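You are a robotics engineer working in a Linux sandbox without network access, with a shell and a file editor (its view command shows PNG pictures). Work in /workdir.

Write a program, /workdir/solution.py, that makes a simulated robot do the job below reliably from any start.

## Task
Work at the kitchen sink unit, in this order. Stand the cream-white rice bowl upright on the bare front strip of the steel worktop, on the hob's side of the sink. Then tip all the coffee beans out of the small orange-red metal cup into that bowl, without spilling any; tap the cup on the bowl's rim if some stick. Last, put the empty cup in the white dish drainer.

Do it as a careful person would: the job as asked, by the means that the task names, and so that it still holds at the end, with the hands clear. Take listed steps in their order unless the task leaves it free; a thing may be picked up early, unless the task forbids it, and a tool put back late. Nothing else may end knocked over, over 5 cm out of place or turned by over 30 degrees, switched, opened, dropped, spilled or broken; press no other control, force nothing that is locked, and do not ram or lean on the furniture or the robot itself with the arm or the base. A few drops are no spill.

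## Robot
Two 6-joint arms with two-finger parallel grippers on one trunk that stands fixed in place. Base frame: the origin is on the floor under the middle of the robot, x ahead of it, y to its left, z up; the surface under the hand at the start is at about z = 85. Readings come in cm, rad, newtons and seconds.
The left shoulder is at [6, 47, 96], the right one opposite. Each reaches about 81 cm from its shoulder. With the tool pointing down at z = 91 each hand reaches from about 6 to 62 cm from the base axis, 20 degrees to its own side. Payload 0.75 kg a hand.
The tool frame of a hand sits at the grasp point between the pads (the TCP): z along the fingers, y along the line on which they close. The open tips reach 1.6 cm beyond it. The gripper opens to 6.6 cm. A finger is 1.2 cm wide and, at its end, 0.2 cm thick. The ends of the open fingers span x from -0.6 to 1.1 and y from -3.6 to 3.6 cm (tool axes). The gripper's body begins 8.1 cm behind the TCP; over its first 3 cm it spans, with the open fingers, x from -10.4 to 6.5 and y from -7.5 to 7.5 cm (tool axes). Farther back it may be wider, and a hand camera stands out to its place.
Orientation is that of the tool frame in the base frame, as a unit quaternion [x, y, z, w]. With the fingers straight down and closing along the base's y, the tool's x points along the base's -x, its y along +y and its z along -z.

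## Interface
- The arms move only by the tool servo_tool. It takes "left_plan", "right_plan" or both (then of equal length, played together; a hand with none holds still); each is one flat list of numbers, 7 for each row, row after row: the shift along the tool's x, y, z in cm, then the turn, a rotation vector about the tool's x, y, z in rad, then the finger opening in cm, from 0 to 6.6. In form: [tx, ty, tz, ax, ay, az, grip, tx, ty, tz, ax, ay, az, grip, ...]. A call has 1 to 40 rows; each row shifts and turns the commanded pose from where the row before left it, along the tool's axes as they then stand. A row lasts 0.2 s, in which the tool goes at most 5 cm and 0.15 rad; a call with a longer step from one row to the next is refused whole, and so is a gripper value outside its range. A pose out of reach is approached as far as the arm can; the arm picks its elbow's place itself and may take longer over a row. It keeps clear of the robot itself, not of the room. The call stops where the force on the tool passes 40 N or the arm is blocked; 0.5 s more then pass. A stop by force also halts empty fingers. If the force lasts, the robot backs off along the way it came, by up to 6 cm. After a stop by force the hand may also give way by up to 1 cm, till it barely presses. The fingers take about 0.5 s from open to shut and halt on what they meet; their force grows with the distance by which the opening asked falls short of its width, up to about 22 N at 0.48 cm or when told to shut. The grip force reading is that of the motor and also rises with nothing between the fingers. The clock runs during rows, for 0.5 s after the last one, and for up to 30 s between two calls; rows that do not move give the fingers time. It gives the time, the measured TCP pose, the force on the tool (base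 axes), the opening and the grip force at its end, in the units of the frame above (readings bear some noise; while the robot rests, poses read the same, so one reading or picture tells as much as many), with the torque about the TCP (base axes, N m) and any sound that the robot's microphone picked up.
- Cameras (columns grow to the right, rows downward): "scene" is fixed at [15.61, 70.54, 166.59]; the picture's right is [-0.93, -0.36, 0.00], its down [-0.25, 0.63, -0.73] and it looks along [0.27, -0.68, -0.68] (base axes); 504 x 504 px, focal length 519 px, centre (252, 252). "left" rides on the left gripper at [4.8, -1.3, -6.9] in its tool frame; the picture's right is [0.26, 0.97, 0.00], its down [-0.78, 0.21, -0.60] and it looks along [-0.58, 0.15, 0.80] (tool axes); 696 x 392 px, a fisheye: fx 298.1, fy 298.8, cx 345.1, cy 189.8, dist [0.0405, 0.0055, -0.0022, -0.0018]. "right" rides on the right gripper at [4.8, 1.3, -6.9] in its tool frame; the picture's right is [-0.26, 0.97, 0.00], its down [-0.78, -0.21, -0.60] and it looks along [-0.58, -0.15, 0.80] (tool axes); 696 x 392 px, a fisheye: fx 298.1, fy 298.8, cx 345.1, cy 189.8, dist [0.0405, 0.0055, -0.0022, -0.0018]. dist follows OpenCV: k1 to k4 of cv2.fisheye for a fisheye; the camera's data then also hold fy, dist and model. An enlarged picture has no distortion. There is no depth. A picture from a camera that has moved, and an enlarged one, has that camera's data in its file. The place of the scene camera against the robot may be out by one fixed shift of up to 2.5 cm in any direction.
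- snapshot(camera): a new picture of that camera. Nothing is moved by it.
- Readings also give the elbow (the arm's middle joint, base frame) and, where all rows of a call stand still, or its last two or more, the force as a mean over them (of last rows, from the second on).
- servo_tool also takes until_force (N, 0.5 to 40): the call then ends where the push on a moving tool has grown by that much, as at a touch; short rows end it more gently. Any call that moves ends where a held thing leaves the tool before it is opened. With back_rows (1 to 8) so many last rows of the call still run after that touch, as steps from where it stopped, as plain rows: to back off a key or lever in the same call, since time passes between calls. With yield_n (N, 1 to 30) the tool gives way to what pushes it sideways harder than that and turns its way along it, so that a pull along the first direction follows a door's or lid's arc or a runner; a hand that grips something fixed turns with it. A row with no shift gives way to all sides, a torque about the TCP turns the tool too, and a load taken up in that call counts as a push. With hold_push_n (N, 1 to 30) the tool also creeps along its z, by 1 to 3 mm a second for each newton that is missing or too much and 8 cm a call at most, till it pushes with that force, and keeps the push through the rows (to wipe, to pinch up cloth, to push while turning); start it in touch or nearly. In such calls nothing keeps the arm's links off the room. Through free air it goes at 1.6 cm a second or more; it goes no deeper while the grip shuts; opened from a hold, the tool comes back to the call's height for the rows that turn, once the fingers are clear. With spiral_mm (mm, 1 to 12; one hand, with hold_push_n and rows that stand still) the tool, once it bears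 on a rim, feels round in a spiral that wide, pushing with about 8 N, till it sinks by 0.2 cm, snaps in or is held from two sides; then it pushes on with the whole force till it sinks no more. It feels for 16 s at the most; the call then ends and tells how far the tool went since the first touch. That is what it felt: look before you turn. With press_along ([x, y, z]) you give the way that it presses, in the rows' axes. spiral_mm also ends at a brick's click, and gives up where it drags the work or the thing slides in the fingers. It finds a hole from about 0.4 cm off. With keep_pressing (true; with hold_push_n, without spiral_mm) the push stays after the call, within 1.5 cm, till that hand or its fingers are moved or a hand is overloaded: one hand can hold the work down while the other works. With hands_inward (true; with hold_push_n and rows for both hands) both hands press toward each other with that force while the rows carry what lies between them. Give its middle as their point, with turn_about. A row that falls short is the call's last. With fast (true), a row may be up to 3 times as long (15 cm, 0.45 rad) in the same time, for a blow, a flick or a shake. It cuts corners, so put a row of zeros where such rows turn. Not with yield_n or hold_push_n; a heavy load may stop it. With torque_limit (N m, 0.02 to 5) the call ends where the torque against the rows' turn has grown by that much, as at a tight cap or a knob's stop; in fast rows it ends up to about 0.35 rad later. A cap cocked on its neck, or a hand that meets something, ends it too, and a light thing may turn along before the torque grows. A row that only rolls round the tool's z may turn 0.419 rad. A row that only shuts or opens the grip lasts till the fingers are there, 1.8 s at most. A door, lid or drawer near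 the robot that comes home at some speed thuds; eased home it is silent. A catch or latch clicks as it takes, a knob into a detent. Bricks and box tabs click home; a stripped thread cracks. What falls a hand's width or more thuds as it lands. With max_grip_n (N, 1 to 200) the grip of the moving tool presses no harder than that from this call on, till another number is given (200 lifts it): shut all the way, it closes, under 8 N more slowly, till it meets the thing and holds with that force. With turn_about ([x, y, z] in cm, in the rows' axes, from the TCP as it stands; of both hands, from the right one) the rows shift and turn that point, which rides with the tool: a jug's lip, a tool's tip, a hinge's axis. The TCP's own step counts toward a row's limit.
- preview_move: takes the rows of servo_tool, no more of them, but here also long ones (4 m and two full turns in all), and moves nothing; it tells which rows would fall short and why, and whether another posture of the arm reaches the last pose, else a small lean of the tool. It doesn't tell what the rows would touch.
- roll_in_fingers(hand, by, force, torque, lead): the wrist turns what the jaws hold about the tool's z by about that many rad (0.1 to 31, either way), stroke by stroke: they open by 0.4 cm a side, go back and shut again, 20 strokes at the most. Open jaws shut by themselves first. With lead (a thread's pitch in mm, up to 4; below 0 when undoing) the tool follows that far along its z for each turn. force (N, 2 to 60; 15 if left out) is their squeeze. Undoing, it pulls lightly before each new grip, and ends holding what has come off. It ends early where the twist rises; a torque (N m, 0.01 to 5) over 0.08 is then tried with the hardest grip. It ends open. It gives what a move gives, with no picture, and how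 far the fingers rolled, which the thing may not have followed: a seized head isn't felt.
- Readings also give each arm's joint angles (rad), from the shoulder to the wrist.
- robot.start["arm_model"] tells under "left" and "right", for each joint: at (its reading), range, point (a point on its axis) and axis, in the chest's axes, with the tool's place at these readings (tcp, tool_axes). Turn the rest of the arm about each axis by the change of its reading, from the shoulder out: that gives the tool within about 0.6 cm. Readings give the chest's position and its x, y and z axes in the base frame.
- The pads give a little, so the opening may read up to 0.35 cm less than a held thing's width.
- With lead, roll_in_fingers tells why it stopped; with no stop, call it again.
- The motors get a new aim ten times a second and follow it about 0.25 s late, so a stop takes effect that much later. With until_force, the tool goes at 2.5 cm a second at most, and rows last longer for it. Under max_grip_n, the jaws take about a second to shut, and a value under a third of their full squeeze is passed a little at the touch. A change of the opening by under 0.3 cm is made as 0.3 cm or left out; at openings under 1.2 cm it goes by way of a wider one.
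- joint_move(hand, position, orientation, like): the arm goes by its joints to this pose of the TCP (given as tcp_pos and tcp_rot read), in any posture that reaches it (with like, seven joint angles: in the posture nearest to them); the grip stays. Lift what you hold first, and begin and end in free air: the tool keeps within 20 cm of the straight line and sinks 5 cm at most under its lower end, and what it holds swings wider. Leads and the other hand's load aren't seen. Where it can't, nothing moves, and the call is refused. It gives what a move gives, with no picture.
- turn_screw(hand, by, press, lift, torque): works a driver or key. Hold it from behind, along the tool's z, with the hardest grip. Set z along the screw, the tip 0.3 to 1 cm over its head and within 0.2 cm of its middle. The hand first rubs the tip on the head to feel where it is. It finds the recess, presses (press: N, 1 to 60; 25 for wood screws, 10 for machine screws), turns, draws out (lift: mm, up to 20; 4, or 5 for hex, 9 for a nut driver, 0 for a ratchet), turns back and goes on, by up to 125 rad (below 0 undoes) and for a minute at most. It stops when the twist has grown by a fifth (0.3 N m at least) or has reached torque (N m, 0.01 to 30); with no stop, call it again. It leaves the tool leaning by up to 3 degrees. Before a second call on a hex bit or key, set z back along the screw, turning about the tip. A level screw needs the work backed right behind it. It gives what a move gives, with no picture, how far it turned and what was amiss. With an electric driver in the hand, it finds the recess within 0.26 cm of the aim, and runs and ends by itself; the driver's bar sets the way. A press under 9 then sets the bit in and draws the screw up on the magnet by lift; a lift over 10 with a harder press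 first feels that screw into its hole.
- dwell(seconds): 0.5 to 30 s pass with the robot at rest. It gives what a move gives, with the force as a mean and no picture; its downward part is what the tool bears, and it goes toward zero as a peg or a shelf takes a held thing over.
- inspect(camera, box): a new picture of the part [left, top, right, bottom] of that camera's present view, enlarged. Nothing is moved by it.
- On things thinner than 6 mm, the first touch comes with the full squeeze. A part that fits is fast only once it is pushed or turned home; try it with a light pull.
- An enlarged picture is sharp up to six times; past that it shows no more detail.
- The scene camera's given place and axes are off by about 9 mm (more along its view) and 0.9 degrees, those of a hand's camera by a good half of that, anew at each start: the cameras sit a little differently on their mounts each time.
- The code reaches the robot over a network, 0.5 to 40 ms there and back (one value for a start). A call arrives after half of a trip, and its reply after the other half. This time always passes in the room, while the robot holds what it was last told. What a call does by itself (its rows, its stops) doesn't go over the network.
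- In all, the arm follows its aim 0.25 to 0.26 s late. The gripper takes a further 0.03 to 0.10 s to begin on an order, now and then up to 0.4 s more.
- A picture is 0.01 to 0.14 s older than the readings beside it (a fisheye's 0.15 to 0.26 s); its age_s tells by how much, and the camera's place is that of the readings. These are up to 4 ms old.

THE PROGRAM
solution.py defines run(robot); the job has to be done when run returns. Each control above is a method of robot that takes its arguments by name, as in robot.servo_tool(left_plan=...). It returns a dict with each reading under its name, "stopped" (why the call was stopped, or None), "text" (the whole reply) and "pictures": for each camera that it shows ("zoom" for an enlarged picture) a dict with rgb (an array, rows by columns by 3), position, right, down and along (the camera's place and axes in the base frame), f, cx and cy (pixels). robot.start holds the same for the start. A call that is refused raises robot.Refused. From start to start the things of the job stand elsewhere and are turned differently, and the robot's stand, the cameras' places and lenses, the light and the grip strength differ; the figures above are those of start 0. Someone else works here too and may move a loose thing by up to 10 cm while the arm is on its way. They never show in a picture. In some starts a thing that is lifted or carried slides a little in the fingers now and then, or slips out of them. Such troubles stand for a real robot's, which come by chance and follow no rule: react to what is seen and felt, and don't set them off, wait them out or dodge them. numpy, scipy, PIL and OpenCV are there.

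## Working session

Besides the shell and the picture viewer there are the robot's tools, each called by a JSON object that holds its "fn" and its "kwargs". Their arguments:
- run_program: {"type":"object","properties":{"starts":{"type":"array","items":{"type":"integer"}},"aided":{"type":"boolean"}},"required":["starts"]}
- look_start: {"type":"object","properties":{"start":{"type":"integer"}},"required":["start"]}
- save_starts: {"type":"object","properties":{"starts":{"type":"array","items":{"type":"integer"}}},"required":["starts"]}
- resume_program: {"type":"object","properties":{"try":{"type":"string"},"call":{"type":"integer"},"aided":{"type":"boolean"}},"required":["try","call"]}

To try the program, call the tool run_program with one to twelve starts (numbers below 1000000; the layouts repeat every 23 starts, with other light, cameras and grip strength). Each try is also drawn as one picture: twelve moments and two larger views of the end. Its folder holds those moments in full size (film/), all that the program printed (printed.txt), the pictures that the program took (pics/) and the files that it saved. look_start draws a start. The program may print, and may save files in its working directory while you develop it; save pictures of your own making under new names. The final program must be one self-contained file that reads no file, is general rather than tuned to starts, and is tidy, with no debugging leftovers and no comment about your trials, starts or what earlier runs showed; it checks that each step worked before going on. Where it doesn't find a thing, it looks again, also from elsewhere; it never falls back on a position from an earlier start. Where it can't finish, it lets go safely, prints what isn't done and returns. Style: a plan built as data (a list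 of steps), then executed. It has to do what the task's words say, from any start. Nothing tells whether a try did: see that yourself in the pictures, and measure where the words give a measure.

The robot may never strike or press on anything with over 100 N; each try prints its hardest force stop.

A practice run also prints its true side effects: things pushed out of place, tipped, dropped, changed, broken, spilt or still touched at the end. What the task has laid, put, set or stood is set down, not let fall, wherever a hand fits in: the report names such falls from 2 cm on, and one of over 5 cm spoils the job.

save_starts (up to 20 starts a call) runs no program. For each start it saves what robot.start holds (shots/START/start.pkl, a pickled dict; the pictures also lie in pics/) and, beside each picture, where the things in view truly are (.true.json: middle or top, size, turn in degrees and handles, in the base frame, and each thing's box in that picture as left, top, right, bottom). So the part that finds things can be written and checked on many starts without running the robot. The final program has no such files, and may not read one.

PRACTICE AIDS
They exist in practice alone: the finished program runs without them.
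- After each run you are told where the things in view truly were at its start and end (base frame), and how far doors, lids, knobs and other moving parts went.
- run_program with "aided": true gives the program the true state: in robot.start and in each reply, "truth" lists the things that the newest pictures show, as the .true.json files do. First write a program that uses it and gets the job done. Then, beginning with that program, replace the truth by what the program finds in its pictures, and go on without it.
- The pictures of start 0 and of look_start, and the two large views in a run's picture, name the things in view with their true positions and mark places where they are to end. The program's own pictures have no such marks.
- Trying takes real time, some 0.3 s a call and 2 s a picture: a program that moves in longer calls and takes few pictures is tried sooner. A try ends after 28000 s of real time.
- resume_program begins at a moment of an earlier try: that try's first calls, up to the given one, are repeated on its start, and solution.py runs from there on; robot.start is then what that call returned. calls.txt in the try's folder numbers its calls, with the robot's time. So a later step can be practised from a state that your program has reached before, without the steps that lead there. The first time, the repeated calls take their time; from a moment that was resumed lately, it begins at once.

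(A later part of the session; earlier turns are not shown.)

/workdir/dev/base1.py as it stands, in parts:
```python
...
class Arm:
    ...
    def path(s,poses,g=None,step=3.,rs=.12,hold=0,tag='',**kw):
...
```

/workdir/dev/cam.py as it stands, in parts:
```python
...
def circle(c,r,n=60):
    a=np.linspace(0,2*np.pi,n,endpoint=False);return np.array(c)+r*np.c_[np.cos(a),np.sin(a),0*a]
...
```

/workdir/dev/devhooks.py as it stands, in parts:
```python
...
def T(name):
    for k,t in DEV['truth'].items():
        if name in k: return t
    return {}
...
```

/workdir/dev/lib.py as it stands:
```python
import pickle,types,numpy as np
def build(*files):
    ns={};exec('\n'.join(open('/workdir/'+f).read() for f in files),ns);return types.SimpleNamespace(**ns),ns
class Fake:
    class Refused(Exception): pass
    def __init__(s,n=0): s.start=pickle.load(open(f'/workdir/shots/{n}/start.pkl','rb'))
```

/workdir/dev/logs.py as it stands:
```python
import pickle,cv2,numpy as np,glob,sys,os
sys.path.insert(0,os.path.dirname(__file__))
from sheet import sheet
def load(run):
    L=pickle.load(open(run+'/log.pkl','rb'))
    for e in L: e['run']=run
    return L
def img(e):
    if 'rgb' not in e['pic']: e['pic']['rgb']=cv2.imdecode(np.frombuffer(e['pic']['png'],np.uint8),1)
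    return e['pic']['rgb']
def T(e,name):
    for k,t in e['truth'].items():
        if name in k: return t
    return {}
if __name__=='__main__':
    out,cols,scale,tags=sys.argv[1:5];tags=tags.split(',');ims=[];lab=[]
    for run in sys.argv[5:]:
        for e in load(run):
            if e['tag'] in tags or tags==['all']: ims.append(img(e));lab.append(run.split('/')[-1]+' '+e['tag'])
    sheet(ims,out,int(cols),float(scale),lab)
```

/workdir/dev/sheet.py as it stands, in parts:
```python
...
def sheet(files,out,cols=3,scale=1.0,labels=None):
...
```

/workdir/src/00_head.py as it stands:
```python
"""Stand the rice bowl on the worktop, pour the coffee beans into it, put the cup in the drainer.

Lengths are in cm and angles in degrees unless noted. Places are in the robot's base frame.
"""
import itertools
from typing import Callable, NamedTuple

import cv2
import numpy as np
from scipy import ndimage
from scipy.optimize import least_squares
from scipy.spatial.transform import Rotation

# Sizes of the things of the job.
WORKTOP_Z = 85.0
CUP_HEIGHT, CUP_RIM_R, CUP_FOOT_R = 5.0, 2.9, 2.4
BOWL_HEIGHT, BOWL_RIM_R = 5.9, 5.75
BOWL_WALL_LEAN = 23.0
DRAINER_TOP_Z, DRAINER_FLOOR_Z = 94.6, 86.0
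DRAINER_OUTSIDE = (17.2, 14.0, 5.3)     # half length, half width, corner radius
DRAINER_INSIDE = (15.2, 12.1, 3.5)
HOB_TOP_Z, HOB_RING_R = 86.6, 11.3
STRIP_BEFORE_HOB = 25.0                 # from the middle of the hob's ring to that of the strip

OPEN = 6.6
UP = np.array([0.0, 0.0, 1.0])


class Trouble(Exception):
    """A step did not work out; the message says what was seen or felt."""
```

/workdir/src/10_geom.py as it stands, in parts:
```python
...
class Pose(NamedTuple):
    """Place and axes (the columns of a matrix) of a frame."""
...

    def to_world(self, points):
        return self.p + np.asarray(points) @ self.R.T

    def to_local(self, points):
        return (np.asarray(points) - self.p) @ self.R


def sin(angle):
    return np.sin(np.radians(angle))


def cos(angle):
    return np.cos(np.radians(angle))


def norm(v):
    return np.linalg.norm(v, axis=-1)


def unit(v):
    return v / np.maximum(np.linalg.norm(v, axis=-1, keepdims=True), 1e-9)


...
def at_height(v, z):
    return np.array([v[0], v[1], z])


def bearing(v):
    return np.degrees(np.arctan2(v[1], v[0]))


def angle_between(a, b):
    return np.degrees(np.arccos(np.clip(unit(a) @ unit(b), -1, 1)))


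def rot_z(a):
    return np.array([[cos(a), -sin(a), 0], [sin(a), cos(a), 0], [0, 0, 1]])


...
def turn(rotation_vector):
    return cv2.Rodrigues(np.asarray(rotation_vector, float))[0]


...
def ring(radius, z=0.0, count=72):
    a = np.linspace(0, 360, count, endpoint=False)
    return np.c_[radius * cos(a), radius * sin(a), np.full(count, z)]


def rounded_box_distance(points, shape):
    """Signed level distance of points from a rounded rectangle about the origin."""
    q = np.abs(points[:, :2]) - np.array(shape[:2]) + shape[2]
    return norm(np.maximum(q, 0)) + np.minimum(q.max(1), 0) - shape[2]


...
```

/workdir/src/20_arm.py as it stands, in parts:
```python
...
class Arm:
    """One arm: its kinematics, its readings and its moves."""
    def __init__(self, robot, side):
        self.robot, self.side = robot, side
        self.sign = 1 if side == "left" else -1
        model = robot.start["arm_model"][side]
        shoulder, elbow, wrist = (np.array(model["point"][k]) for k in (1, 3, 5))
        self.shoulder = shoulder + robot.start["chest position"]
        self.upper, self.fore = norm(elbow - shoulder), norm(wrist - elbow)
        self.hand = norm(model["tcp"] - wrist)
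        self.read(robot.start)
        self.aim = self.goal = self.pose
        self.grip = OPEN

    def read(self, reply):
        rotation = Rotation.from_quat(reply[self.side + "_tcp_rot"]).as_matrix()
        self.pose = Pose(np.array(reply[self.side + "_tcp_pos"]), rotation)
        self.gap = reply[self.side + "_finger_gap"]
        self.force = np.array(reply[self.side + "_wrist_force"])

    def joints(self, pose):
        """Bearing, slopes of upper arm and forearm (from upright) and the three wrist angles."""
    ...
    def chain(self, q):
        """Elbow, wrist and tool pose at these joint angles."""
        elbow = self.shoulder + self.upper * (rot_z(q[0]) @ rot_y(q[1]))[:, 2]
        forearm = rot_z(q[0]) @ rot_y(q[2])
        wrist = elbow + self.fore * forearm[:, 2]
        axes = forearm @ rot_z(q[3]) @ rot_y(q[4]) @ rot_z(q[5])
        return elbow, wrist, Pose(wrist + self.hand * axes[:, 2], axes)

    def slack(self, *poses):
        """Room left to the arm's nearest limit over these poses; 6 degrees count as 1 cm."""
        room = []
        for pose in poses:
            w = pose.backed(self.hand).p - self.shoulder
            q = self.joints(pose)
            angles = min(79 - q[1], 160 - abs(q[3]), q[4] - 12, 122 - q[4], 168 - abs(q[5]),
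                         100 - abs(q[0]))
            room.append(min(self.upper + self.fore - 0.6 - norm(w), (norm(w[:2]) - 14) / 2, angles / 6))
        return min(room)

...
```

View /tmp/a.png

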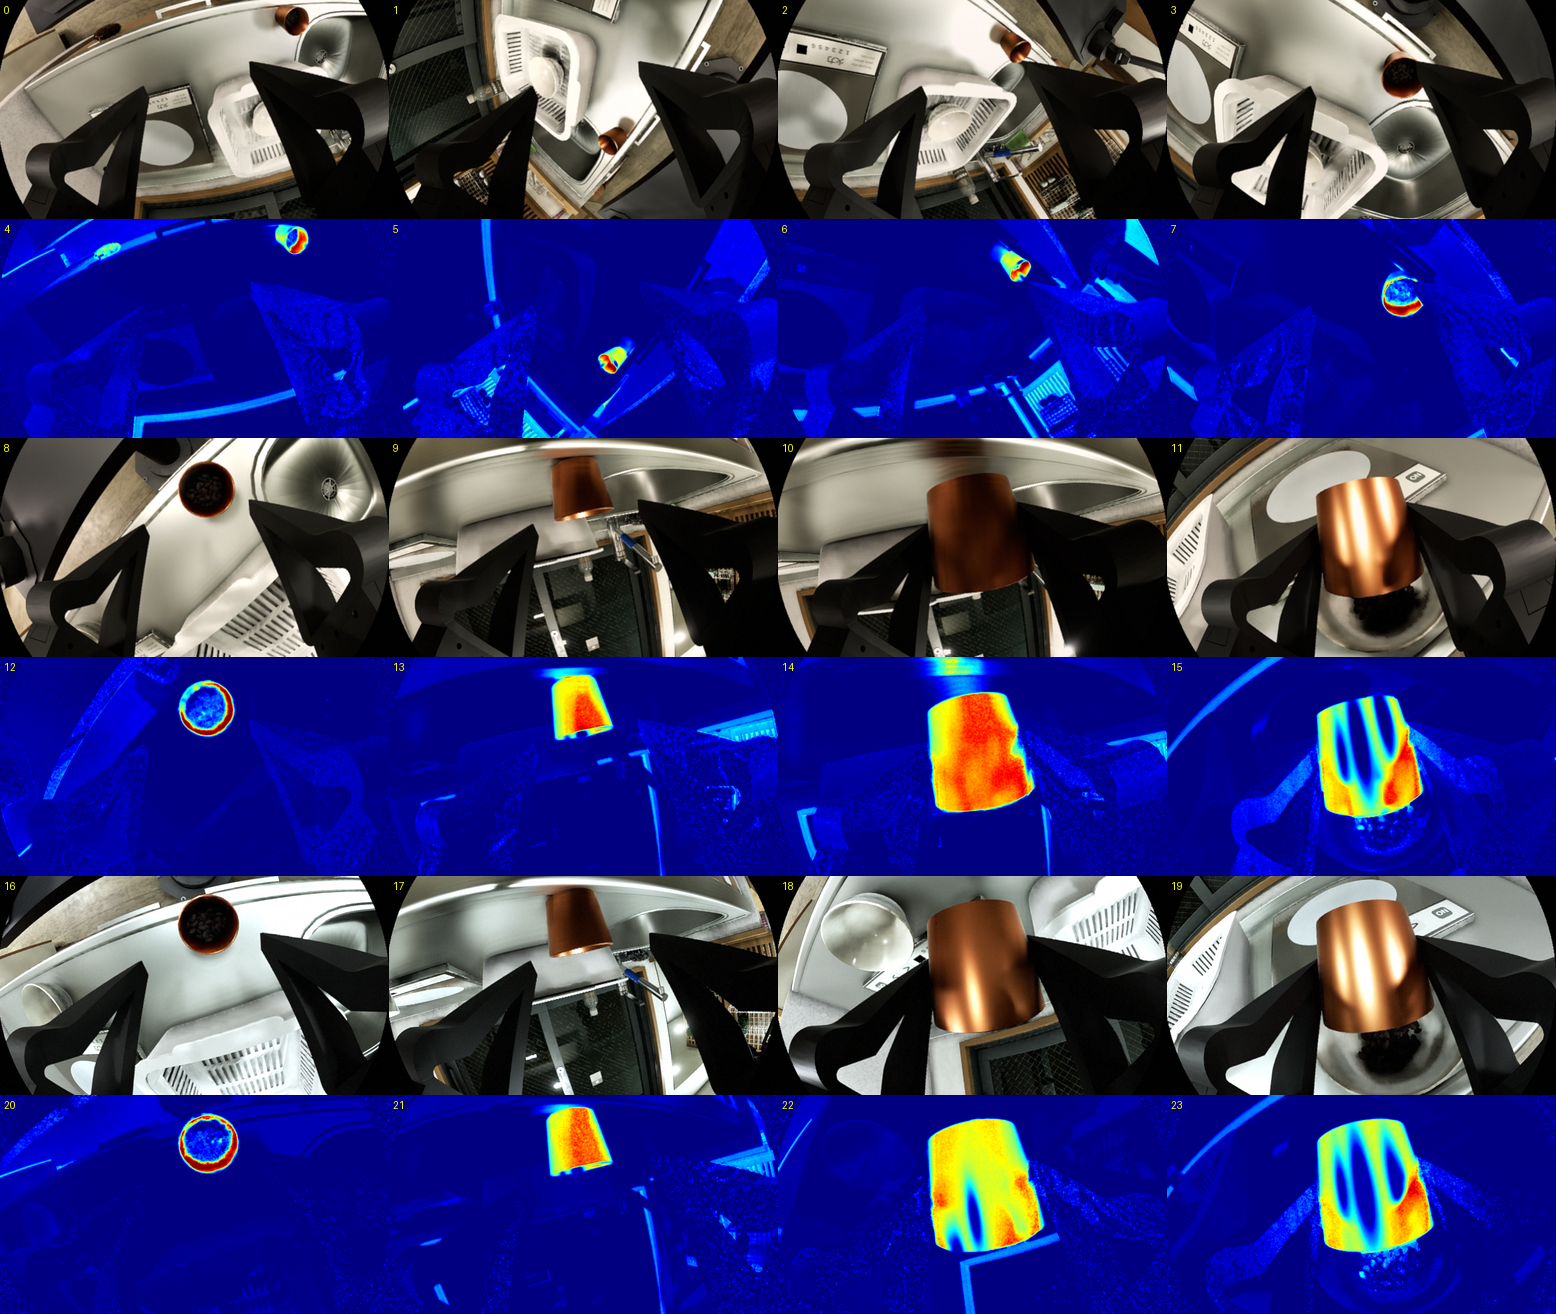

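```bash
cd /workdir && cat > src/15_sight.py <<'E'
# ---------------------------------------------------------------- sight

class View:
    """A picture, with the pose of its camera (axes: right, down, along)."""

    def __init__(self, picture):
        self.rgb = picture["rgb"]
        axes = np.c_[picture["right"], picture["down"], picture["along"]]
        self.pose = Pose(np.array(picture["position"], float), Rotation.from_matrix(axes).as_matrix())
        self.focal = np.array([picture["f"], picture.get("fy", picture["f"])])
        self.centre = np.array([picture["cx"], picture["cy"]])
        self.angles = np.linspace(0, 1.5, 600)
        if picture.get("model") == "fisheye":
            self.radii = self.angles * np.polyval([*picture["dist"][::-1], 1], self.angles ** 2)
        else:
            self.radii = np.tan(self.angles)

    def pixels(self, points):
        q = self.pose.to_local(points)
        radius = np.interp(np.arctan2(norm(q[..., :2]), q[..., 2]), self.angles, self.radii)
        return self.centre + self.focal * unit(q[..., :2]) * radius[..., None]

    def rays(self, pixels):
        """Directions of pixels in the camera's own axes."""
        q = (pixels - self.centre) / self.focal
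        angle = np.interp(norm(q), self.radii, self.angles)
        return np.c_[unit(q) * np.sin(angle)[:, None], np.cos(angle)]

    @cached_property
    def colour(self):
        """The picture, smoothed and freed of its colour cast."""
        rgb = cv2.GaussianBlur(self.rgb.astype(np.float32), (0, 0), 0.8)
        mean = rgb.mean(2)
        neutral = (mean > 90) & (rgb.max(2) < 250) & (np.ptp(rgb, axis=2) < 0.3 * mean)
        return rgb / np.median(rgb[neutral] / mean[neutral, None], axis=0) if neutral.any() else rgb

    @cached_property
    def grey(self):
        return self.colour.mean(2)

    @cached_property
    def red(self):
        return self.colour[..., 0] - self.colour[..., 1]

    @cached_property
    def copper(self):
        return (self.red > 0.23 * (self.colour[..., :2].sum(2) + 16)).astype(np.float32)


def sample(layer, pixels):
    """A layer's values at a grid of pixels; NaN outside the picture."""
    return cv2.remap(layer, pixels.astype(np.float32), None, cv2.INTER_LINEAR, borderValue=np.nan)


def feature_matches(views):
    """Spots seen in two views: the two views' numbers and the two rays, leaving out the fingers."""
    room = (np.sort([view.grey for view in views], axis=0)[-2] > 90).astype(np.uint8)
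    room = cv2.erode(room, np.ones((9, 9)))
    sift, features, matches = cv2.SIFT_create(contrastThreshold=0.015), [], []
    for view in views:
        lit = 255 * (cv2.cvtColor(view.rgb, cv2.COLOR_RGB2GRAY) / 255) ** 0.7
        spots, looks = sift.detectAndCompute(lit.astype(np.uint8), room)
        if len(spots) < 10:
            raise Trouble("a hand camera shows next to nothing")
        features.append((view.rays(np.array([s.pt for s in spots]) - 0.25), unit(np.sqrt(looks))))
    for (i, (rays_i, looks_i)), (j, (rays_j, looks_j)) in itertools.combinations(enumerate(features), 2):
        unlike = 1 - looks_i @ looks_j.T
        best, (first, second) = unlike.argmin(1), np.partition(unlike, 1, axis=1)[:, :2].T
        sure = (first < 0.64 * second) & (unlike.argmin(0)[best] == np.arange(len(best)))
        matches.append(np.c_[np.tile([i, j], (sure.sum(), 1)), rays_i[sure], rays_j[best[sure]]])
    matches = np.unique(np.vstack(matches), axis=0)
    return *matches[:, :2].T.astype(int), matches[:, 2:5], matches[:, 5:]


def ground_grid(z):
    """Points of a level plane over the whole work area, MAP_STEP apart."""
    x, y = np.meshgrid(np.arange(10, 90, MAP_STEP), np.arange(-70, 50, MAP_STEP))
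    return np.stack([x, y, np.full_like(x, z)], -1)


def search_outline(views, outlines, z):
    """Where one of the level outlines (closed rows of points) best follows the pictures' edges."""
    grid = ground_grid(z)
    edges = np.zeros(grid.shape[:2], complex)
    for view in views:
        dy, dx = np.gradient(sample(view.grey, view.pixels(grid)))
        edges += np.nan_to_num((dx + 1j * dy) ** 2 / (dx * dx + dy * dy + 16))
    best = (-np.inf, 0, None)
    for k, outline in enumerate(outlines):
        half = int(np.abs(outline).max() / MAP_STEP) + 4
        template = np.zeros((2 * half + 1,) * 2, complex)
        for loop in outline:
            along = unit(np.roll(loop, -1, 0) - np.roll(loop, 1, 0))
            columns, rows = np.round(half - loop[:, :2] / MAP_STEP).astype(int).T
            np.add.at(template, (rows, columns), (along[:, 1] + 1j * along[:, 0]) ** 2)
        score = ndimage.gaussian_filter(fftconvolve(edges, template, "same").real, 0.7)
        best = max(best, (score.max(), k, grid.reshape(-1, 3)[score.argmax()]), key=lambda b: b[0])
    return best[1:]


def fit_outline(views, outline, guess, spread, layer="grey"):
    """Shift and turn a thing till its outline lies on the pictures' edges.

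    outline(eye) gives points and their neighbours along the outline, in the thing's own frame.
    spread is how far the guess may be out: cm along, then degrees about, its three axes.
    Gives the pose and, for each view, the share of the outline that is borne out.
    """
    def posed(x):
        return Pose(guess.to_world(x[:3] * spread[:3]), guess.R @ turn(np.radians(x[3:] * spread[3:])))

    def misses(x):
        pose = posed(x)
        return [((view.pixels(pose.to_world(points)) - seen) * across).sum(1)
                for view, points, seen, across in edges]

    def cost(x):
        miss = np.concatenate(misses(x)) / (reach * 3)
        return np.r_[miss / np.sqrt(1 + miss ** 2), x]

    x, spread = np.zeros(6), np.array(spread, float)
    for reach in (1.0, 0.6, 0.35, 0.25):
        edges, counts = [], []
        for view in views:
            pose = posed(x)
            points, neighbours = outline(pose.to_local(view.pose.p))
            at = view.pixels(pose.to_world(points))
            across = unit(view.pixels(pose.to_world(neighbours)) - at)[:, ::-1] * (-1, 1)
            width = max(3, int(reach * view.focal[0] / norm(pose.p - view.pose.p)))
            steps = np.arange(-width, width + 0.1, 0.5)
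            slope = np.gradient(sample(getattr(view, layer), at[:, None] + steps[:, None] * across[:, None]), axis=1)
            slope = np.nan_to_num(np.abs(slope) if layer == "grey" else -slope)
            strength = np.sqrt(np.maximum(slope, 0)) * (1 - 0.5 * (steps / width) ** 2)
            pick = strength.argmax(1)
            clear = (slope[np.arange(len(at)), pick] > 0.8) & (np.abs(steps[pick]) < width)
            edges.append((view, points[clear], (at + steps[pick, None] * across)[clear], across[clear]))
            counts.append(len(points))
        x = least_squares(cost, x, max_nfev=12).x
    pose = posed(x)
    return pose, np.array([(np.abs(miss) < max(1.0, 0.1 * view.focal[0] / norm(pose.p - view.pose.p))).sum() / count
                           for view, miss, count in zip(views, misses(x), counts)])


def fixed_outline(loops):
    points, neighbours = np.vstack(loops), np.vstack([np.roll(loop, -1, 0) for loop in loops])
    return lambda eye: ((points + neighbours) / 2, neighbours)


def cup_outline(eye):
    """The cup's silhouette as seen from eye, running clockwise in the picture. Origin: the rim's middle."""
    rim, foot = ring(CUP_RIM_R), ring(CUP_FOOT_R, -CUP_HEIGHT)
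    outward = ring(1, (CUP_FOOT_R - CUP_RIM_R) / CUP_HEIGHT)
    facing = ((eye - rim) * outward).sum(1) > 0
    pairs = []
    for loop, shows, way in ((rim, facing != (eye[2] > 0), 1), (foot, facing != (eye[2] < -CUP_HEIGHT), -1)):
        order = np.where(facing, way, -way)
        pairs.append((loop[shows], loop[(np.arange(len(loop)) + order) % len(loop)][shows]))
    for k in np.flatnonzero(facing != np.roll(facing, 1)):
        side = np.linspace(rim[k], foot[k], 20)[::-1 if facing[k] else 1]
        pairs.append((side[1:-1], side[2:]))
    return tuple(map(np.vstack, zip(*pairs)))
E
sed -i 's/^import itertools/import itertools\nfrom functools import cached_property/; s/^from scipy.spatial.transform/from scipy.signal import fftconvolve\nfrom scipy.spatial.transform/; s/^OPEN = 6.6/MAP_STEP = 0.25\nOPEN = 6.6/' src/00_head.py
python3 - <<'E'
s=open('/workdir/src/20_arm.py').read()
s=s.replace('''        self.read(robot.start)
        self.aim = self.goal = self.pose
        self.grip = OPEN
''','''        self.offsets = np.zeros(6)
        self.read(robot.start)
        self.told_mount = self.mount = self.pose.inverse().then(View(robot.start["pictures"][side]).pose)
        self.aim = self.goal = self.pose
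        self.grip = OPEN
''')
s=s.replace('''    def slack(self''','''    def place_camera(self, view):
        """Put a view of this hand's camera where it truly was taken."""
        view.pose = self.chain(view.joints + self.offsets)[2].then(self.mount)
        return view

    def calibrate(self, views):
        """Find the joints' offsets and the camera's true mount, so that the views agree."""
        def apply(x):
            self.offsets = np.r_[0, x[:5] * (1, 1, 3, 3, 3)]
            self.mount = Pose(self.told_mount.p + 0.5 * x[5:8], turn(0.007 * x[8:]) @ self.told_mount.R)
            places, axes = map(np.array, zip(*(self.place_camera(view).pose for view in views)))
            a, b, base = (axes[i] @ rays_i[..., None])[..., 0], (axes[j] @ rays_j[..., None])[..., 0], places[j] - places[i]
            plane_a, plane_b = np.cross(base, a), np.cross(base, b)
            return np.degrees((plane_a * b).sum(1) / np.hypot(norm(plane_a), norm(plane_b)))

        def cost(x):
            miss = apply(x) / tolerance
            return np.r_[miss / np.sqrt(1 + miss ** 2 / 2), 2 * x]

        i, j, rays_i, rays_j = feature_matches(views)
        x = np.zeros(11)
        for tolerance in (2, 1, 0.5, 0.25, 0.12):
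            x = least_squares(cost, x, max_nfev=20).x
        return (np.abs(apply(x)) < 0.2).sum()

    def slack(self''')
open('/workdir/src/20_arm.py','w').write(s)
s=open('/workdir/src/10_geom.py').read()
s=s.replace('''    def to_world(self''','''    def then(self, local):
        return Pose(self.to_world(local.p), self.R @ local.R)

    def inverse(self):
        return Pose(-self.p @ self.R, self.R.T)

    def to_world(self''')
s=s.replace('''def rounded_box_distance''','''def rounded_box(shape, count=160):
    """Points spread evenly round a rounded rectangle about the origin."""
    corners = ring(shape[2], count=40) @ rot_z(4.5).T
    corners += np.sign(corners) * (shape[0] - shape[2], shape[1] - shape[2], 0)
    corners = np.vstack([corners, corners[0]])
    run = np.r_[0, np.cumsum(norm(np.diff(corners, axis=0)))]
    return np.stack([np.interp(np.linspace(0, run[-1], count, endpoint=False), run, c) for c in corners.T], 1)


def rounded_box_distance''')
open('/workdir/src/10_geom.py','w').write(s)
E
cat > dev/pv.py <<'E'
import sys,glob,time;sys.path.insert(0,'/workdir/dev')
from lib import *
from logs import load,img,T as TT,sheet
m,ns=build('src/00_head.py','dev/devhooks.py','src/10_geom.py','src/15_sight.py','src/20_arm.py');globals().update(ns)
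SUB=[0,2,3,5,6,7,9,12,13,15,16]
def mkview(arm,e):
    img(e);v=View(e['pic']);v.joints=arm.joints(v.pose.then(arm.told_mount.inverse()));v.e=e;return arm.place_camera(v)
def calibrated(n,side='right'):
    arm=Arm(Fake(),side);V=[mkview(arm,e) for e in load('/workdir/runs/012_start%d'%n) if e['cam']==side and int(e['tag'][3:]) in SUB]
    k=arm.calibrate(V);return arm,V,k
def draw(v,pose,outline,col=(0,255,0),im=None):
    im=v.rgb.copy() if im is None else im
    for u,w in v.pixels(pose.to_world(outline(pose.to_local(v.pose.p))[0])): cv2.circle(im,(int(round(u)),int(round(w))),1,col,-1) if abs(u)<3e3 and abs(w)<3e3 else 0
    return im
E
cat > dev/t5.py <<'E'
from pv import *
arm,V,k=calibrated(26);print(k,arm.offsets,arm.mount.p)
ims=[]
for z in (86.6,92,94.6):
    g=ground_grid(z);e=0;c=[]
    for v in V:
        t=sample(v.grey,v.pixels(g));c.append(np.where(t<45,np.nan,t));dy,dx=np.gradient(t);e=e+np.nan_to_num((dx+1j*dy)**2/(dx*dx+dy*dy+16))
    ims+=[np.repeat(np.clip(a,0,255).astype(np.uint8)[80:400,:,None],3,2) for a in (np.nan_to_num(np.nanmedian(c,0)),np.abs(e)*40)]
sheet(ims[::2]+ims[1::2],'/tmp/a.png',3,1.7)
E
cd /workdir && python3 dev/t5.py 2>&1 | tail -5
```

```text
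/workdir/dev/t5.py:7: RuntimeWarning: invalid value encountered in divide
  t=sample(v.grey,v.pixels(g));c.append(np.where(t<45,np.nan,t));dy,dx=np.gradient(t);e=e+np.nan_to_num((dx+1j*dy)**2/(dx*dx+dy*dy+16))
/workdir/dev/t5.py:8: RuntimeWarning: All-NaN slice encountered
  ims+=[np.repeat(np.clip(a,0,255).astype(np.uint8)[80:400,:,None],3,2) for a in (np.nan_to_num(np.nanmedian(c,0)),np.abs(e)*40)]
977 [ 0.    0.13  0.27 -1.35  0.9   2.24] [ 4.24  1.66 -6.72]
```

View /tmp/a.png

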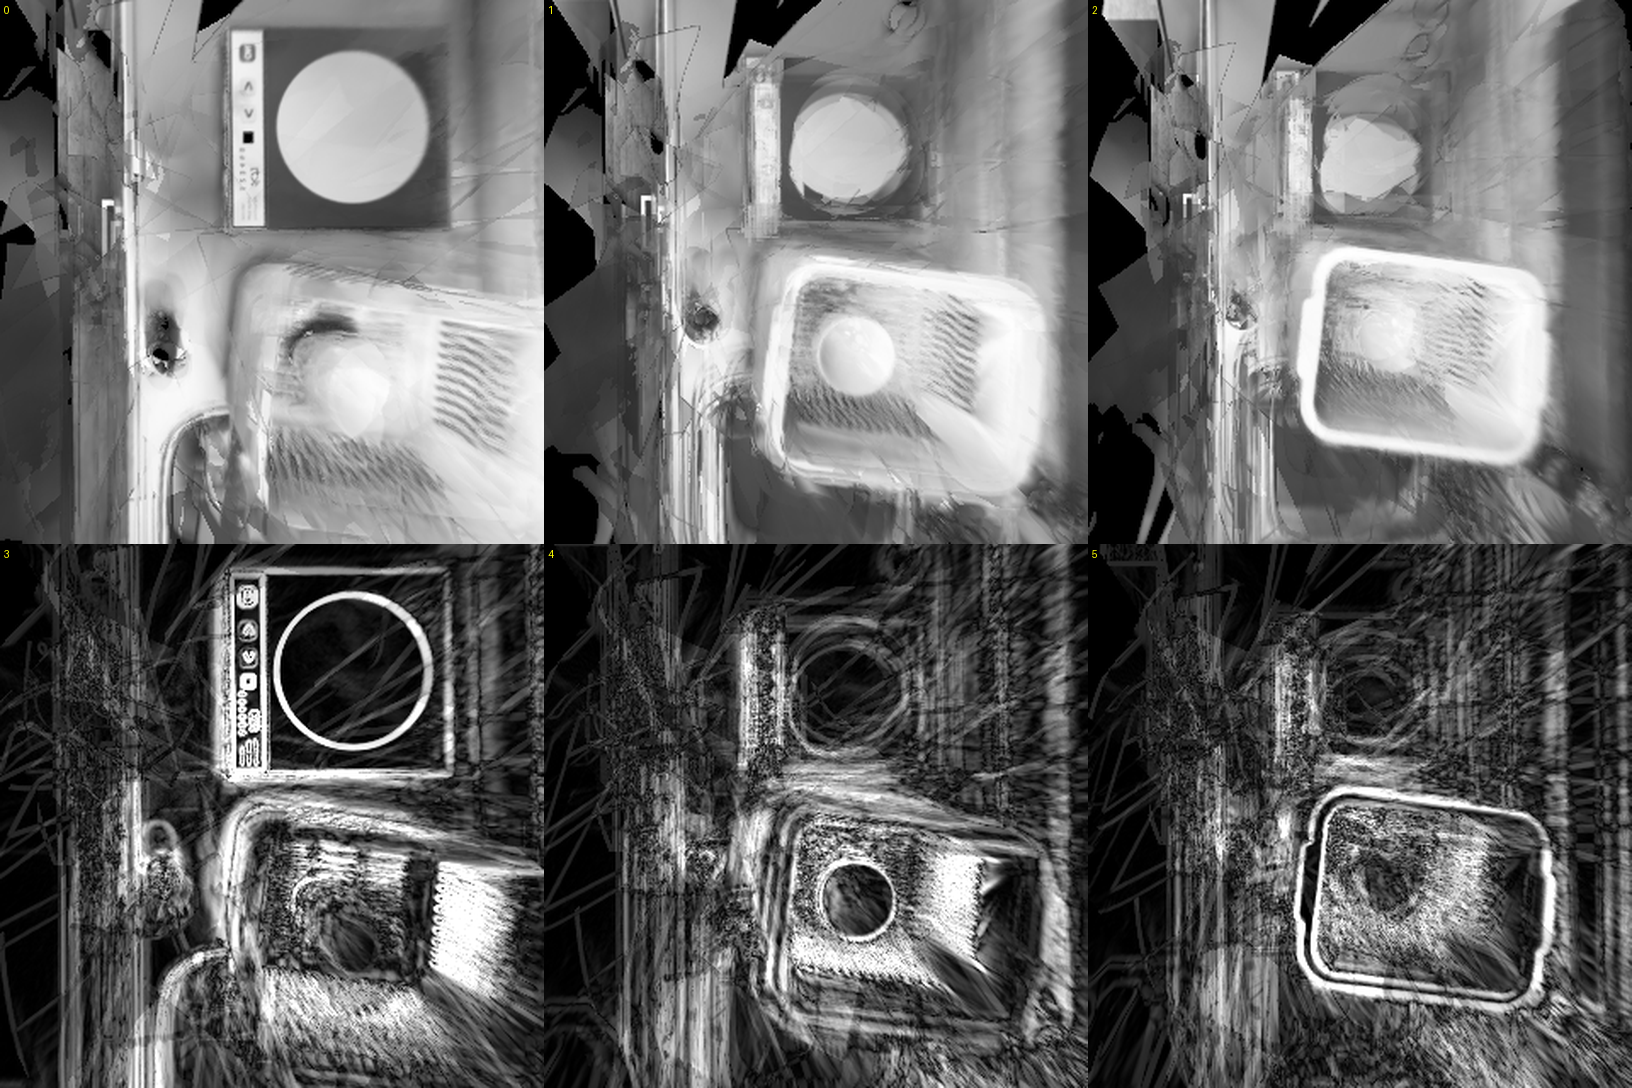

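```bash
cd /workdir && python3 - <<'E'
s=open('/workdir/src/15_sight.py').read()
i=s.index('def fixed_outline')
s=s[:i]+'''def loops_outline(loops):
    """The outline of a thing that shows the same closed loops from every side."""
    points, neighbours = np.vstack(loops), np.vstack([np.roll(loop, -1, 0) for loop in loops])
    return lambda eye: (points, neighbours)


def cup_outline(eye):
    """The cup's silhouette as seen from eye. The cup's frame is at the middle of its mouth."""
    rim, foot = ring(CUP_RIM_R), ring(CUP_FOOT_R, -CUP_HEIGHT)
    facing = ((eye - rim) * ring(1, (CUP_FOOT_R - CUP_RIM_R) / CUP_HEIGHT)).sum(1) > 0
    pairs = [(loop[shows], np.roll(loop, -1, 0)[shows])
             for loop, shows in ((rim, facing != (eye[2] > 0)), (foot, facing != (eye[2] < -CUP_HEIGHT)))]
    for k in np.flatnonzero(facing != np.roll(facing, 1)):
        side = np.linspace(rim[k], foot[k], 20)
        pairs.append((side[1:-1], side[2:]))
    return tuple(map(np.vstack, zip(*pairs)))
'''
s=s.replace('''[:, ::-1] * (-1, 1)
''','''[:, ::-1] * (-1, 1)
            across *= np.sign(((at - at.mean(0)) * across).sum(1, keepdims=True))
''')
s=s.replace("edges += np.nan_to_num((dx + 1j * dy) ** 2 / (dx * dx + dy * dy + 16))","edges += (dx + 1j * dy) ** 2 / (dx * dx + dy * dy + 16)").replace("dy, dx = np.gradient(sample(view.grey, view.pixels(grid)))","dy, dx = np.nan_to_num(np.gradient(sample(view.grey, view.pixels(grid))))")
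open('/workdir/src/15_sight.py','w').write(s)
E
cat > dev/t6.py <<'E'
from pv import *
ims=[]
for n,side in [(24,'right'),(26,'right'),(27,'right'),(28,'right'),(29,'right'),(30,'right'),(31,'right'),(32,'right'),(33,'right'),(36,'right'),(24,'left'),(33,'left'),(36,'left')]:
    t=time.time();arm,V,k=calibrated(n,side);e=V[0].e;t1=time.time()
    _,p=search_outline(V,[[ring(HOB_RING_R,count=160)]],HOB_TOP_Z)
    hob,sh=fit_outline(V,loops_outline([ring(HOB_RING_R)]),Pose(p,np.eye(3)),(1,1,1,2,2,.01))
    loops=[rounded_box(DRAINER_OUTSIDE),rounded_box(DRAINER_INSIDE)];yaws=range(-90,90,3)
    k2,p=search_outline(V,[[l@rot_z(a).T for l in loops] for a in yaws],DRAINER_TOP_Z)
    dr,sd=fit_outline(V,loops_outline(loops),Pose(p,rot_z(yaws[k2])),(1,1,1,1,1,3))
    _,p=search_outline(V,[[ring(BOWL_RIM_R,count=120)]],92)
    bw,sb=fit_outline(V,loops_outline([ring(BOWL_RIM_R)]),Pose(p,np.eye(3)),(1,1,1,3,3,.01))
    g=ground_grid(88);vote=ndimage.gaussian_filter(sum(np.nan_to_num(sample(v.copper,v.pixels(g))) for v in V),6);p=g.reshape(-1,3)[vote.argmax()]
    cp,sc=fit_outline(V,cup_outline,Pose(p+2*UP,np.eye(3)),(1,1,.5,5,5,.01),'red')
    H=np.array(TT(e,'worktop')['top'])+[25,-2.8,1.6];Dc=np.array(TT(e,'drainer')['centre']);B=np.array(TT(e,'rice bowl')['centre']);C=np.array(TT(e,'bean cup')['centre'])
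    est=np.array([hob.p,dr.p,bw.to_world([0,0,-2.95]),cp.to_world([0,0,-2.5])]);tru=np.array([H,at_height(Dc,94.6),B,C])
    w=np.mean([bearing(a-arm.shoulder)-bearing(b-arm.shoulder) for a,b in zip(tru[2:],est[2:])]);est=(est-arm.shoulder)@rot_z(w).T+arm.shoulder
    print(n,side[0],k,'waist %.2f'%w,'err hob,dr,bowl,cup',*(est-tru),'yaw %.1f'%(bearing(dr.R[:,0])+w),'tilt %.1f %.1f/%d'%(angle_between(bw.R[:,2],UP),angle_between(cp.R[:,2],UP),TT(e,'bean cup')['tilt']),'sup',np.array([np.sort(s)[-3:].mean() for s in(sh,sd,sb,sc)]),'vote %.1f'%vote.max(),'t %.1f %.1f'%(t1-t,time.time()-t1))
    if n in(26,29) :
        for v in V[1:9:2]:
            im=draw(v,hob,loops_outline([ring(HOB_RING_R)]));draw(v,dr,loops_outline(loops),(255,0,0),im);draw(v,bw,loops_outline([ring(BOWL_RIM_R)]),(0,0,255),im);draw(v,cp,cup_outline,(0,255,255),im);ims.append(im)
sheet(ims,'/tmp/a.png',3,.9)
E
python3 dev/t6.py
```

```text
24 r 1132 waist 1.40 err hob,dr,bowl,cup [ 0.32 -0.3   0.39] [-0.5  -0.47  0.54] [-0.05 -0.02  0.37] [-0.   -0.05  0.29] yaw 8.1 tilt 2.4 6.3/5 sup [1.   0.64 0.9  0.93] vote 4.4 t 2.7 1.9
26 r 977 waist 0.15 err hob,dr,bowl,cup [-0.17 -0.54 -0.1 ] [-0.57 -0.7   0.04] [-0.14 -0.24 -0.13] [-0.07 -0.02 -0.09] yaw 7.4 tilt 1.9 4.8/0 sup [1.   0.68 0.91 0.98] vote 4.3 t 2.5 1.9
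27 r 968 waist -0.28 err hob,dr,bowl,cup [-0.65 -1.27  0.46] [-0.93 -1.32  0.58] [-0.39 -0.83  0.37] [-0.25  0.12 -0.19] yaw 7.2 tilt 2.1 13.3/0 sup [1.   0.62 0.94 0.84] vote 4.8 t 2.8 2.0
28 r 743 waist -1.79 err hob,dr,bowl,cup [ 0.59 -0.66  0.67] [ 0.29 -0.67  0.48] [ 0.82 -0.21  0.24] [1.   2.56 0.2 ] yaw 7.1 tilt 2.7 1.6/6 sup [0.94 0.53 0.88 0.2 ] vote 2.6 t 2.7 1.9
29 r 1080 waist 0.13 err hob,dr,bowl,cup [0.61 0.09 0.16] [-0.29  0.09  0.17] [ 0.29  0.4  -0.08] [ 0.29  0.28 -0.1 ] yaw 8.4 tilt 1.9 5.4/5 sup [0.9  0.63 0.89 0.99] vote 5.6 t 2.9 2.0
30 r 825 waist -0.71 err hob,dr,bowl,cup [-0.2  -0.88 -0.07] [-0.3  -0.96 -0.08] [ 0.06 -0.54 -0.21] [-0.05  0.53 -0.61] yaw 7.0 tilt 1.8 9.6/6 sup [0.97 0.67 0.94 0.73] vote 3.0 t 2.9 1.9
31 r 983 waist 0.39 err hob,dr,bowl,cup [ 0.25 -0.2  -0.04] [1.41 1.06 0.07] [0.03 0.08 0.01] [1.25 1.4  0.69] yaw 7.2 tilt 2.2 8.2/5 sup [1.   0.55 0.89 0.24] vote 2.4 t 3.1 2.0
32 r 1130 waist 0.33 err hob,dr,bowl,cup [0.73 0.11 0.33] [1.78 0.62 0.4 ] [0.33 0.39 0.08] [ 0.71  1.1  -0.4 ] yaw 7.3 tilt 1.7 17.9/6 sup [0.96 0.53 0.91 0.58] vote 5.4 t 2.7 2.1
33 r 976 waist 0.68 err hob,dr,bowl,cup [ 0.02 -0.48 -0.22] [-0.42 -0.67  0.01] [-0.02 -0.13 -0.19] [-0.04  0.08  0.05] yaw 7.5 tilt 2.4 2.0/0 sup [1.   0.61 0.89 0.95] vote 3.3 t 2.6 2.0
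36 r 983 waist -0.90 err hob,dr,bowl,cup [ 0.1  -0.21  0.1 ] [-0.37 -0.45  0.05] [ 0.06  0.16 -0.16] [ 0.11  0.23 -0.21] yaw 7.2 tilt 1.7 5.0/5 sup [1.   0.58 0.85 0.96] vote 3.5 t 2.3 2.0
24 l 584 waist 0.41 err hob,dr,bowl,cup [1.03 0.38 0.36] [-0.08  0.75  0.32] [0.42 0.73 0.19] [ 0.31 -2.32 -0.96] yaw 9.0 tilt 1.0 16.6/5 sup [0.79 0.67 0.96 0.5 ] vote 4.9 t 2.7 2.1
33 l 647 waist 0.37 err hob,dr,bowl,cup [0.47 0.18 0.44] [-0.55  0.58  0.41] [-0.05  0.54  0.25] [-0.09 -0.37 -0.23] yaw 9.0 tilt 1.2 4.4/0 sup [0.76 0.62 0.92 0.98] vote 4.8 t 2.7 2.1
36 l 639 waist -1.85 err hob,dr,bowl,cup [-0.18 -0.84  0.66] [-0.54 -0.46  0.58] [ 0.02 -0.34  0.36] [ 0.43 -0.26  0.08] yaw 7.3 tilt 0.9 1.9/5 sup [0.93 0.62 0.89 0.44] vote 0.9 t 2.9 2.1
```

View /tmp/a.png

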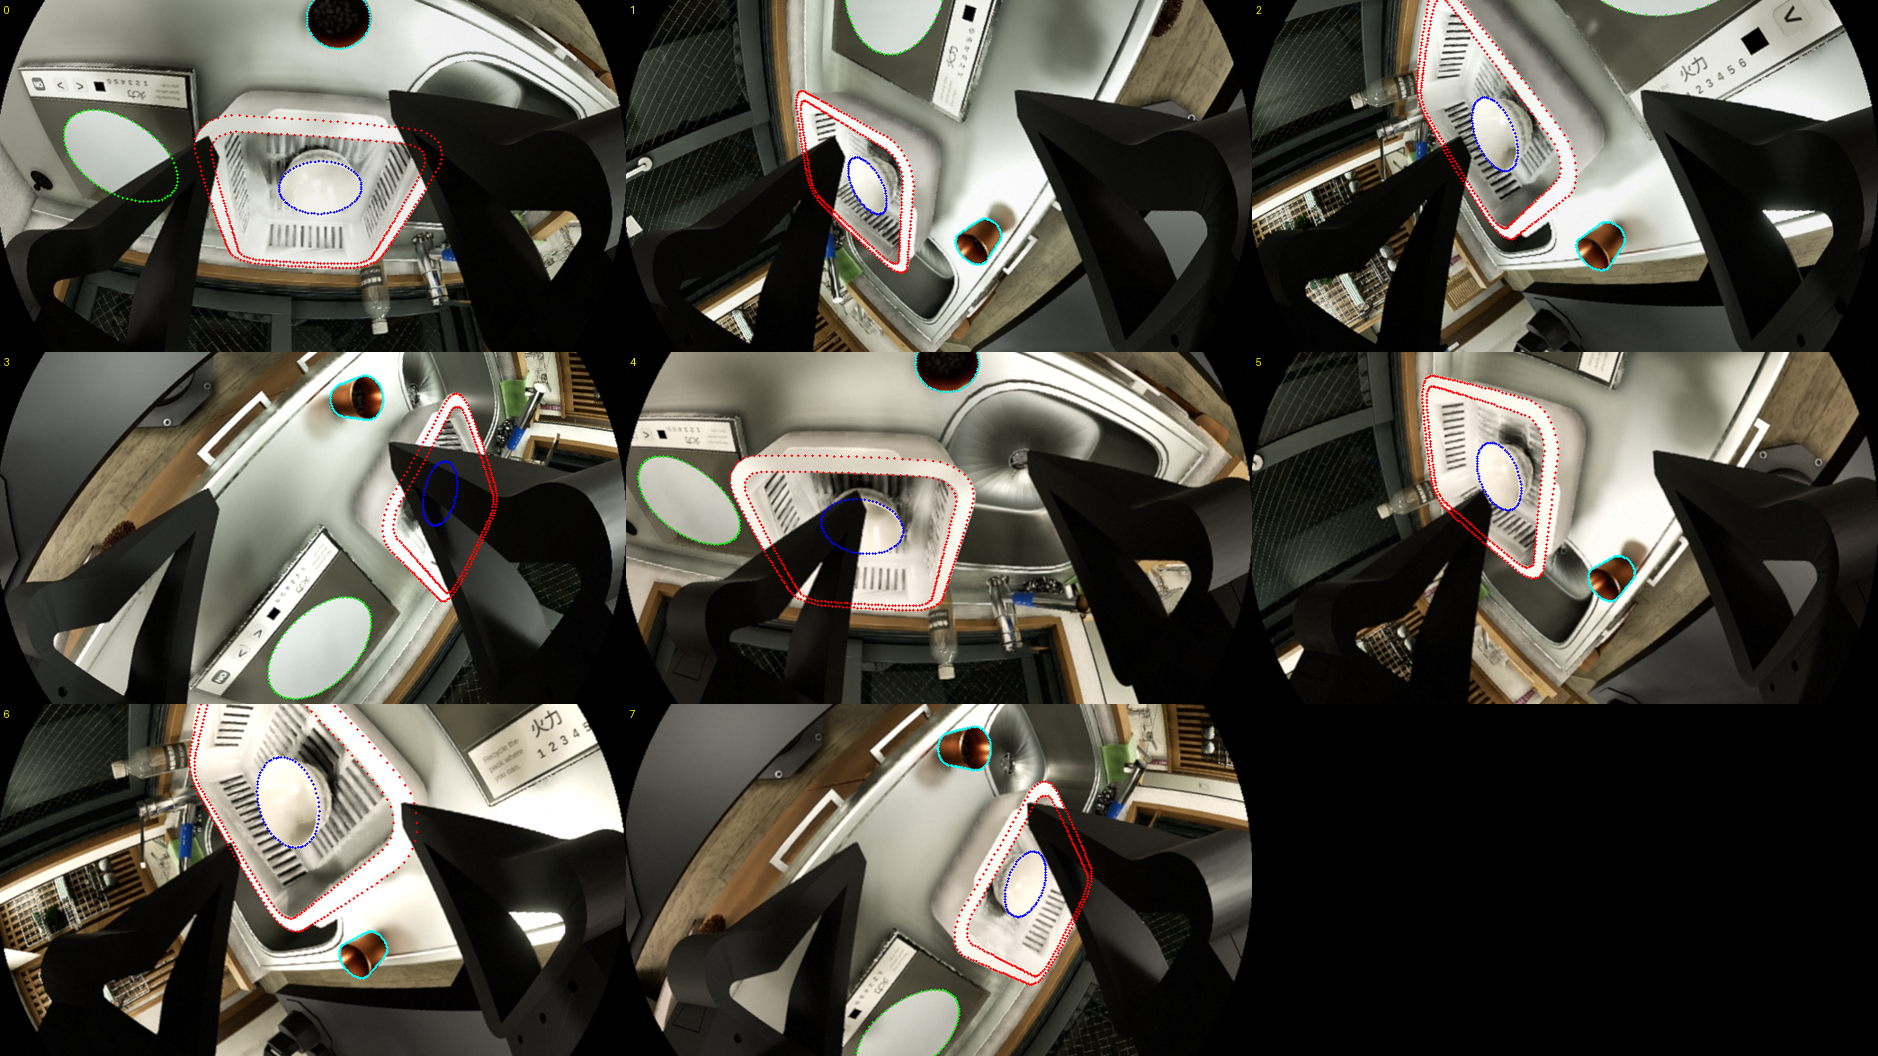

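```bash
cd /workdir && cat > dev/t7.py <<'E'
from pv import *
import warnings;warnings.simplefilter('ignore')
ims=[];allV=[]
for n,side in [(26,'right'),(29,'right'),(33,'right'),(36,'right'),(36,'left'),(31,'right')]:
    arm,V,k=calibrated(n,side);e=V[0].e
    V=[mkview(arm,e) for e in load('runs/012_start%d'%n) if e['cam']==side]
    _,p=search_outline(V,[[ring(BOWL_RIM_R,count=120)]],92)
    bw,sb=fit_outline(V,loops_outline([ring(BOWL_RIM_R)]),Pose(p,np.eye(3)),(1,1,1,3,3,.01))
    B=np.array(TT(e,'rice bowl')['centre']);w=bearing(bw.p-arm.shoulder)-bearing(B-arm.shoulder)
    dr=Pose(bw.p+rot_z(w)@(np.array(TT(e,'drainer')['centre'])-B)*[1,1,0]+2.65*UP,rot_z(8+w))
    x,y=np.meshgrid(np.arange(-21,21,.06),np.arange(-16,16,.06));g=dr.to_world(np.stack([x,y,0*x],-1))
    c=[np.where(t<45,np.nan,t) for t in(sample(v.grey,v.pixels(g)) for v in V)];im=np.repeat(np.clip(np.nan_to_num(np.nanmedian(c,0)),0,255).astype(np.uint8)[...,None],3,2)
    for l in(rounded_box(DRAINER_OUTSIDE),rounded_box(DRAINER_INSIDE)):
        for u,v in (l[:,:2]+[21,16])/.06: cv2.circle(im,(int(u),int(v)),1,(255,0,0),-1)
    ims.append(im)
    print(n,side,'bowl r',[(r,round(float(np.sort(fit_outline(V,loops_outline([ring(r)]),bw,(1,1,1,3,3,.01))[1])[-6:].mean()),2)) for r in(5.5,5.6,5.7,5.8,5.9)])
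    C=np.array(TT(e,'bean cup')['centre']);cp=Pose(arm.shoulder+rot_z(w)@(C-arm.shoulder)+2.5*UP,np.eye(3));o=[]
    for rr,fr,h in [(2.9,2.4,5),(2.8,2.4,5),(3.,2.4,5),(2.9,2.25,5),(2.9,2.1,5),(2.9,2.55,5),(2.9,2.25,4.8),(2.9,2.25,5.2)]:
        ns['CUP_RIM_R'],ns['CUP_FOOT_R'],ns['CUP_HEIGHT']=rr,fr,h;f=fit_outline(V,cup_outline,cp,(1,1,1,5,5,.01),'red');o.append((rr,fr,h,round(float(np.sort(f[1])[-6:].mean()),2),round(float(angle_between(f[0].R[:,2],UP)))))
    print('   cup',TT(e,'bean cup')['tilt'],o)
sheet(ims,'/tmp/a.png',3,.9)
E
python3 dev/t7.py
```

```text
26 right bowl r [(5.5, 0.84), (5.6, 0.84), (5.7, 0.91), (5.8, 0.9), (5.9, 0.82)]
   cup 0 [(2.9, 2.4, 5, 0.96, 3), (2.8, 2.4, 5, 0.88, 4), (3.0, 2.4, 5, 0.93, 2), (2.9, 2.25, 5, 0.93, 1), (2.9, 2.1, 5, 0.86, 4), (2.9, 2.55, 5, 0.79, 6), (2.9, 2.25, 4.8, 0.85, 2), (2.9, 2.25, 5.2, 0.94, 2)]
29 right bowl r [(5.5, 0.77), (5.6, 0.83), (5.7, 0.88), (5.8, 0.93), (5.9, 0.86)]
   cup 5 [(2.9, 2.4, 5, 0.93, 6), (2.8, 2.4, 5, 0.89, 7), (3.0, 2.4, 5, 0.9, 6), (2.9, 2.25, 5, 0.92, 6), (2.9, 2.1, 5, 0.85, 8), (2.9, 2.55, 5, 0.88, 7), (2.9, 2.25, 4.8, 0.89, 6), (2.9, 2.25, 5.2, 0.93, 6)]
33 right bowl r [(5.5, 0.81), (5.6, 0.78), (5.7, 0.85), (5.8, 0.9), (5.9, 0.87)]
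   cup 0 [(2.9, 2.4, 5, 0.71, 4), (2.8, 2.4, 5, 0.74, 5), (3.0, 2.4, 5, 0.71, 3), (2.9, 2.25, 5, 0.74, 2), (2.9, 2.1, 5, 0.75, 2), (2.9, 2.55, 5, 0.67, 6), (2.9, 2.25, 4.8, 0.76, 2), (2.9, 2.25, 5.2, 0.77, 3)]
36 right bowl r [(5.5, 0.91), (5.6, 0.87), (5.7, 0.88), (5.8, 0.86), (5.9, 0.84)]
   cup 5 [(2.9, 2.4, 5, 0.85, 5), (2.8, 2.4, 5, 0.86, 5), (3.0, 2.4, 5, 0.78, 5), (2.9, 2.25, 5, 0.87, 5), (2.9, 2.1, 5, 0.87, 5), (2.9, 2.55, 5, 0.75, 7), (2.9, 2.25, 4.8, 0.86, 6), (2.9, 2.25, 5.2, 0.87, 4)]
36 left bowl r [(5.5, 0.69), (5.6, 0.83), (5.7, 0.91), (5.8, 0.88), (5.9, 0.86)]
   cup 5 [(2.9, 2.4, 5, 0.53, 7), (2.8, 2.4, 5, 0.43, 8), (3.0, 2.4, 5, 0.64, 5), (2.9, 2.25, 5, 0.57, 8), (2.9, 2.1, 5, 0.53, 5), (2.9, 2.55, 5, 0.56, 3), (2.9, 2.25, 4.8, 0.55, 8), (2.9, 2.25, 5.2, 0.58, 8)]
31 right bowl r [(5.5, 0.77), (5.6, 0.8), (5.7, 0.81), (5.8, 0.82), (5.9, 0.79)]
   cup 5 [(2.9, 2.4, 5, 0.68, 7), (2.8, 2.4, 5, 0.61, 9), (3.0, 2.4, 5, 0.79, 4), (2.9, 2.25, 5, 0.69, 9), (2.9, 2.1, 5, 0.63, 8), (2.9, 2.55, 5, 0.62, 6), (2.9, 2.25, 4.8, 0.69, 9), (2.9, 2.25, 5.2, 0.72, 8)]
```

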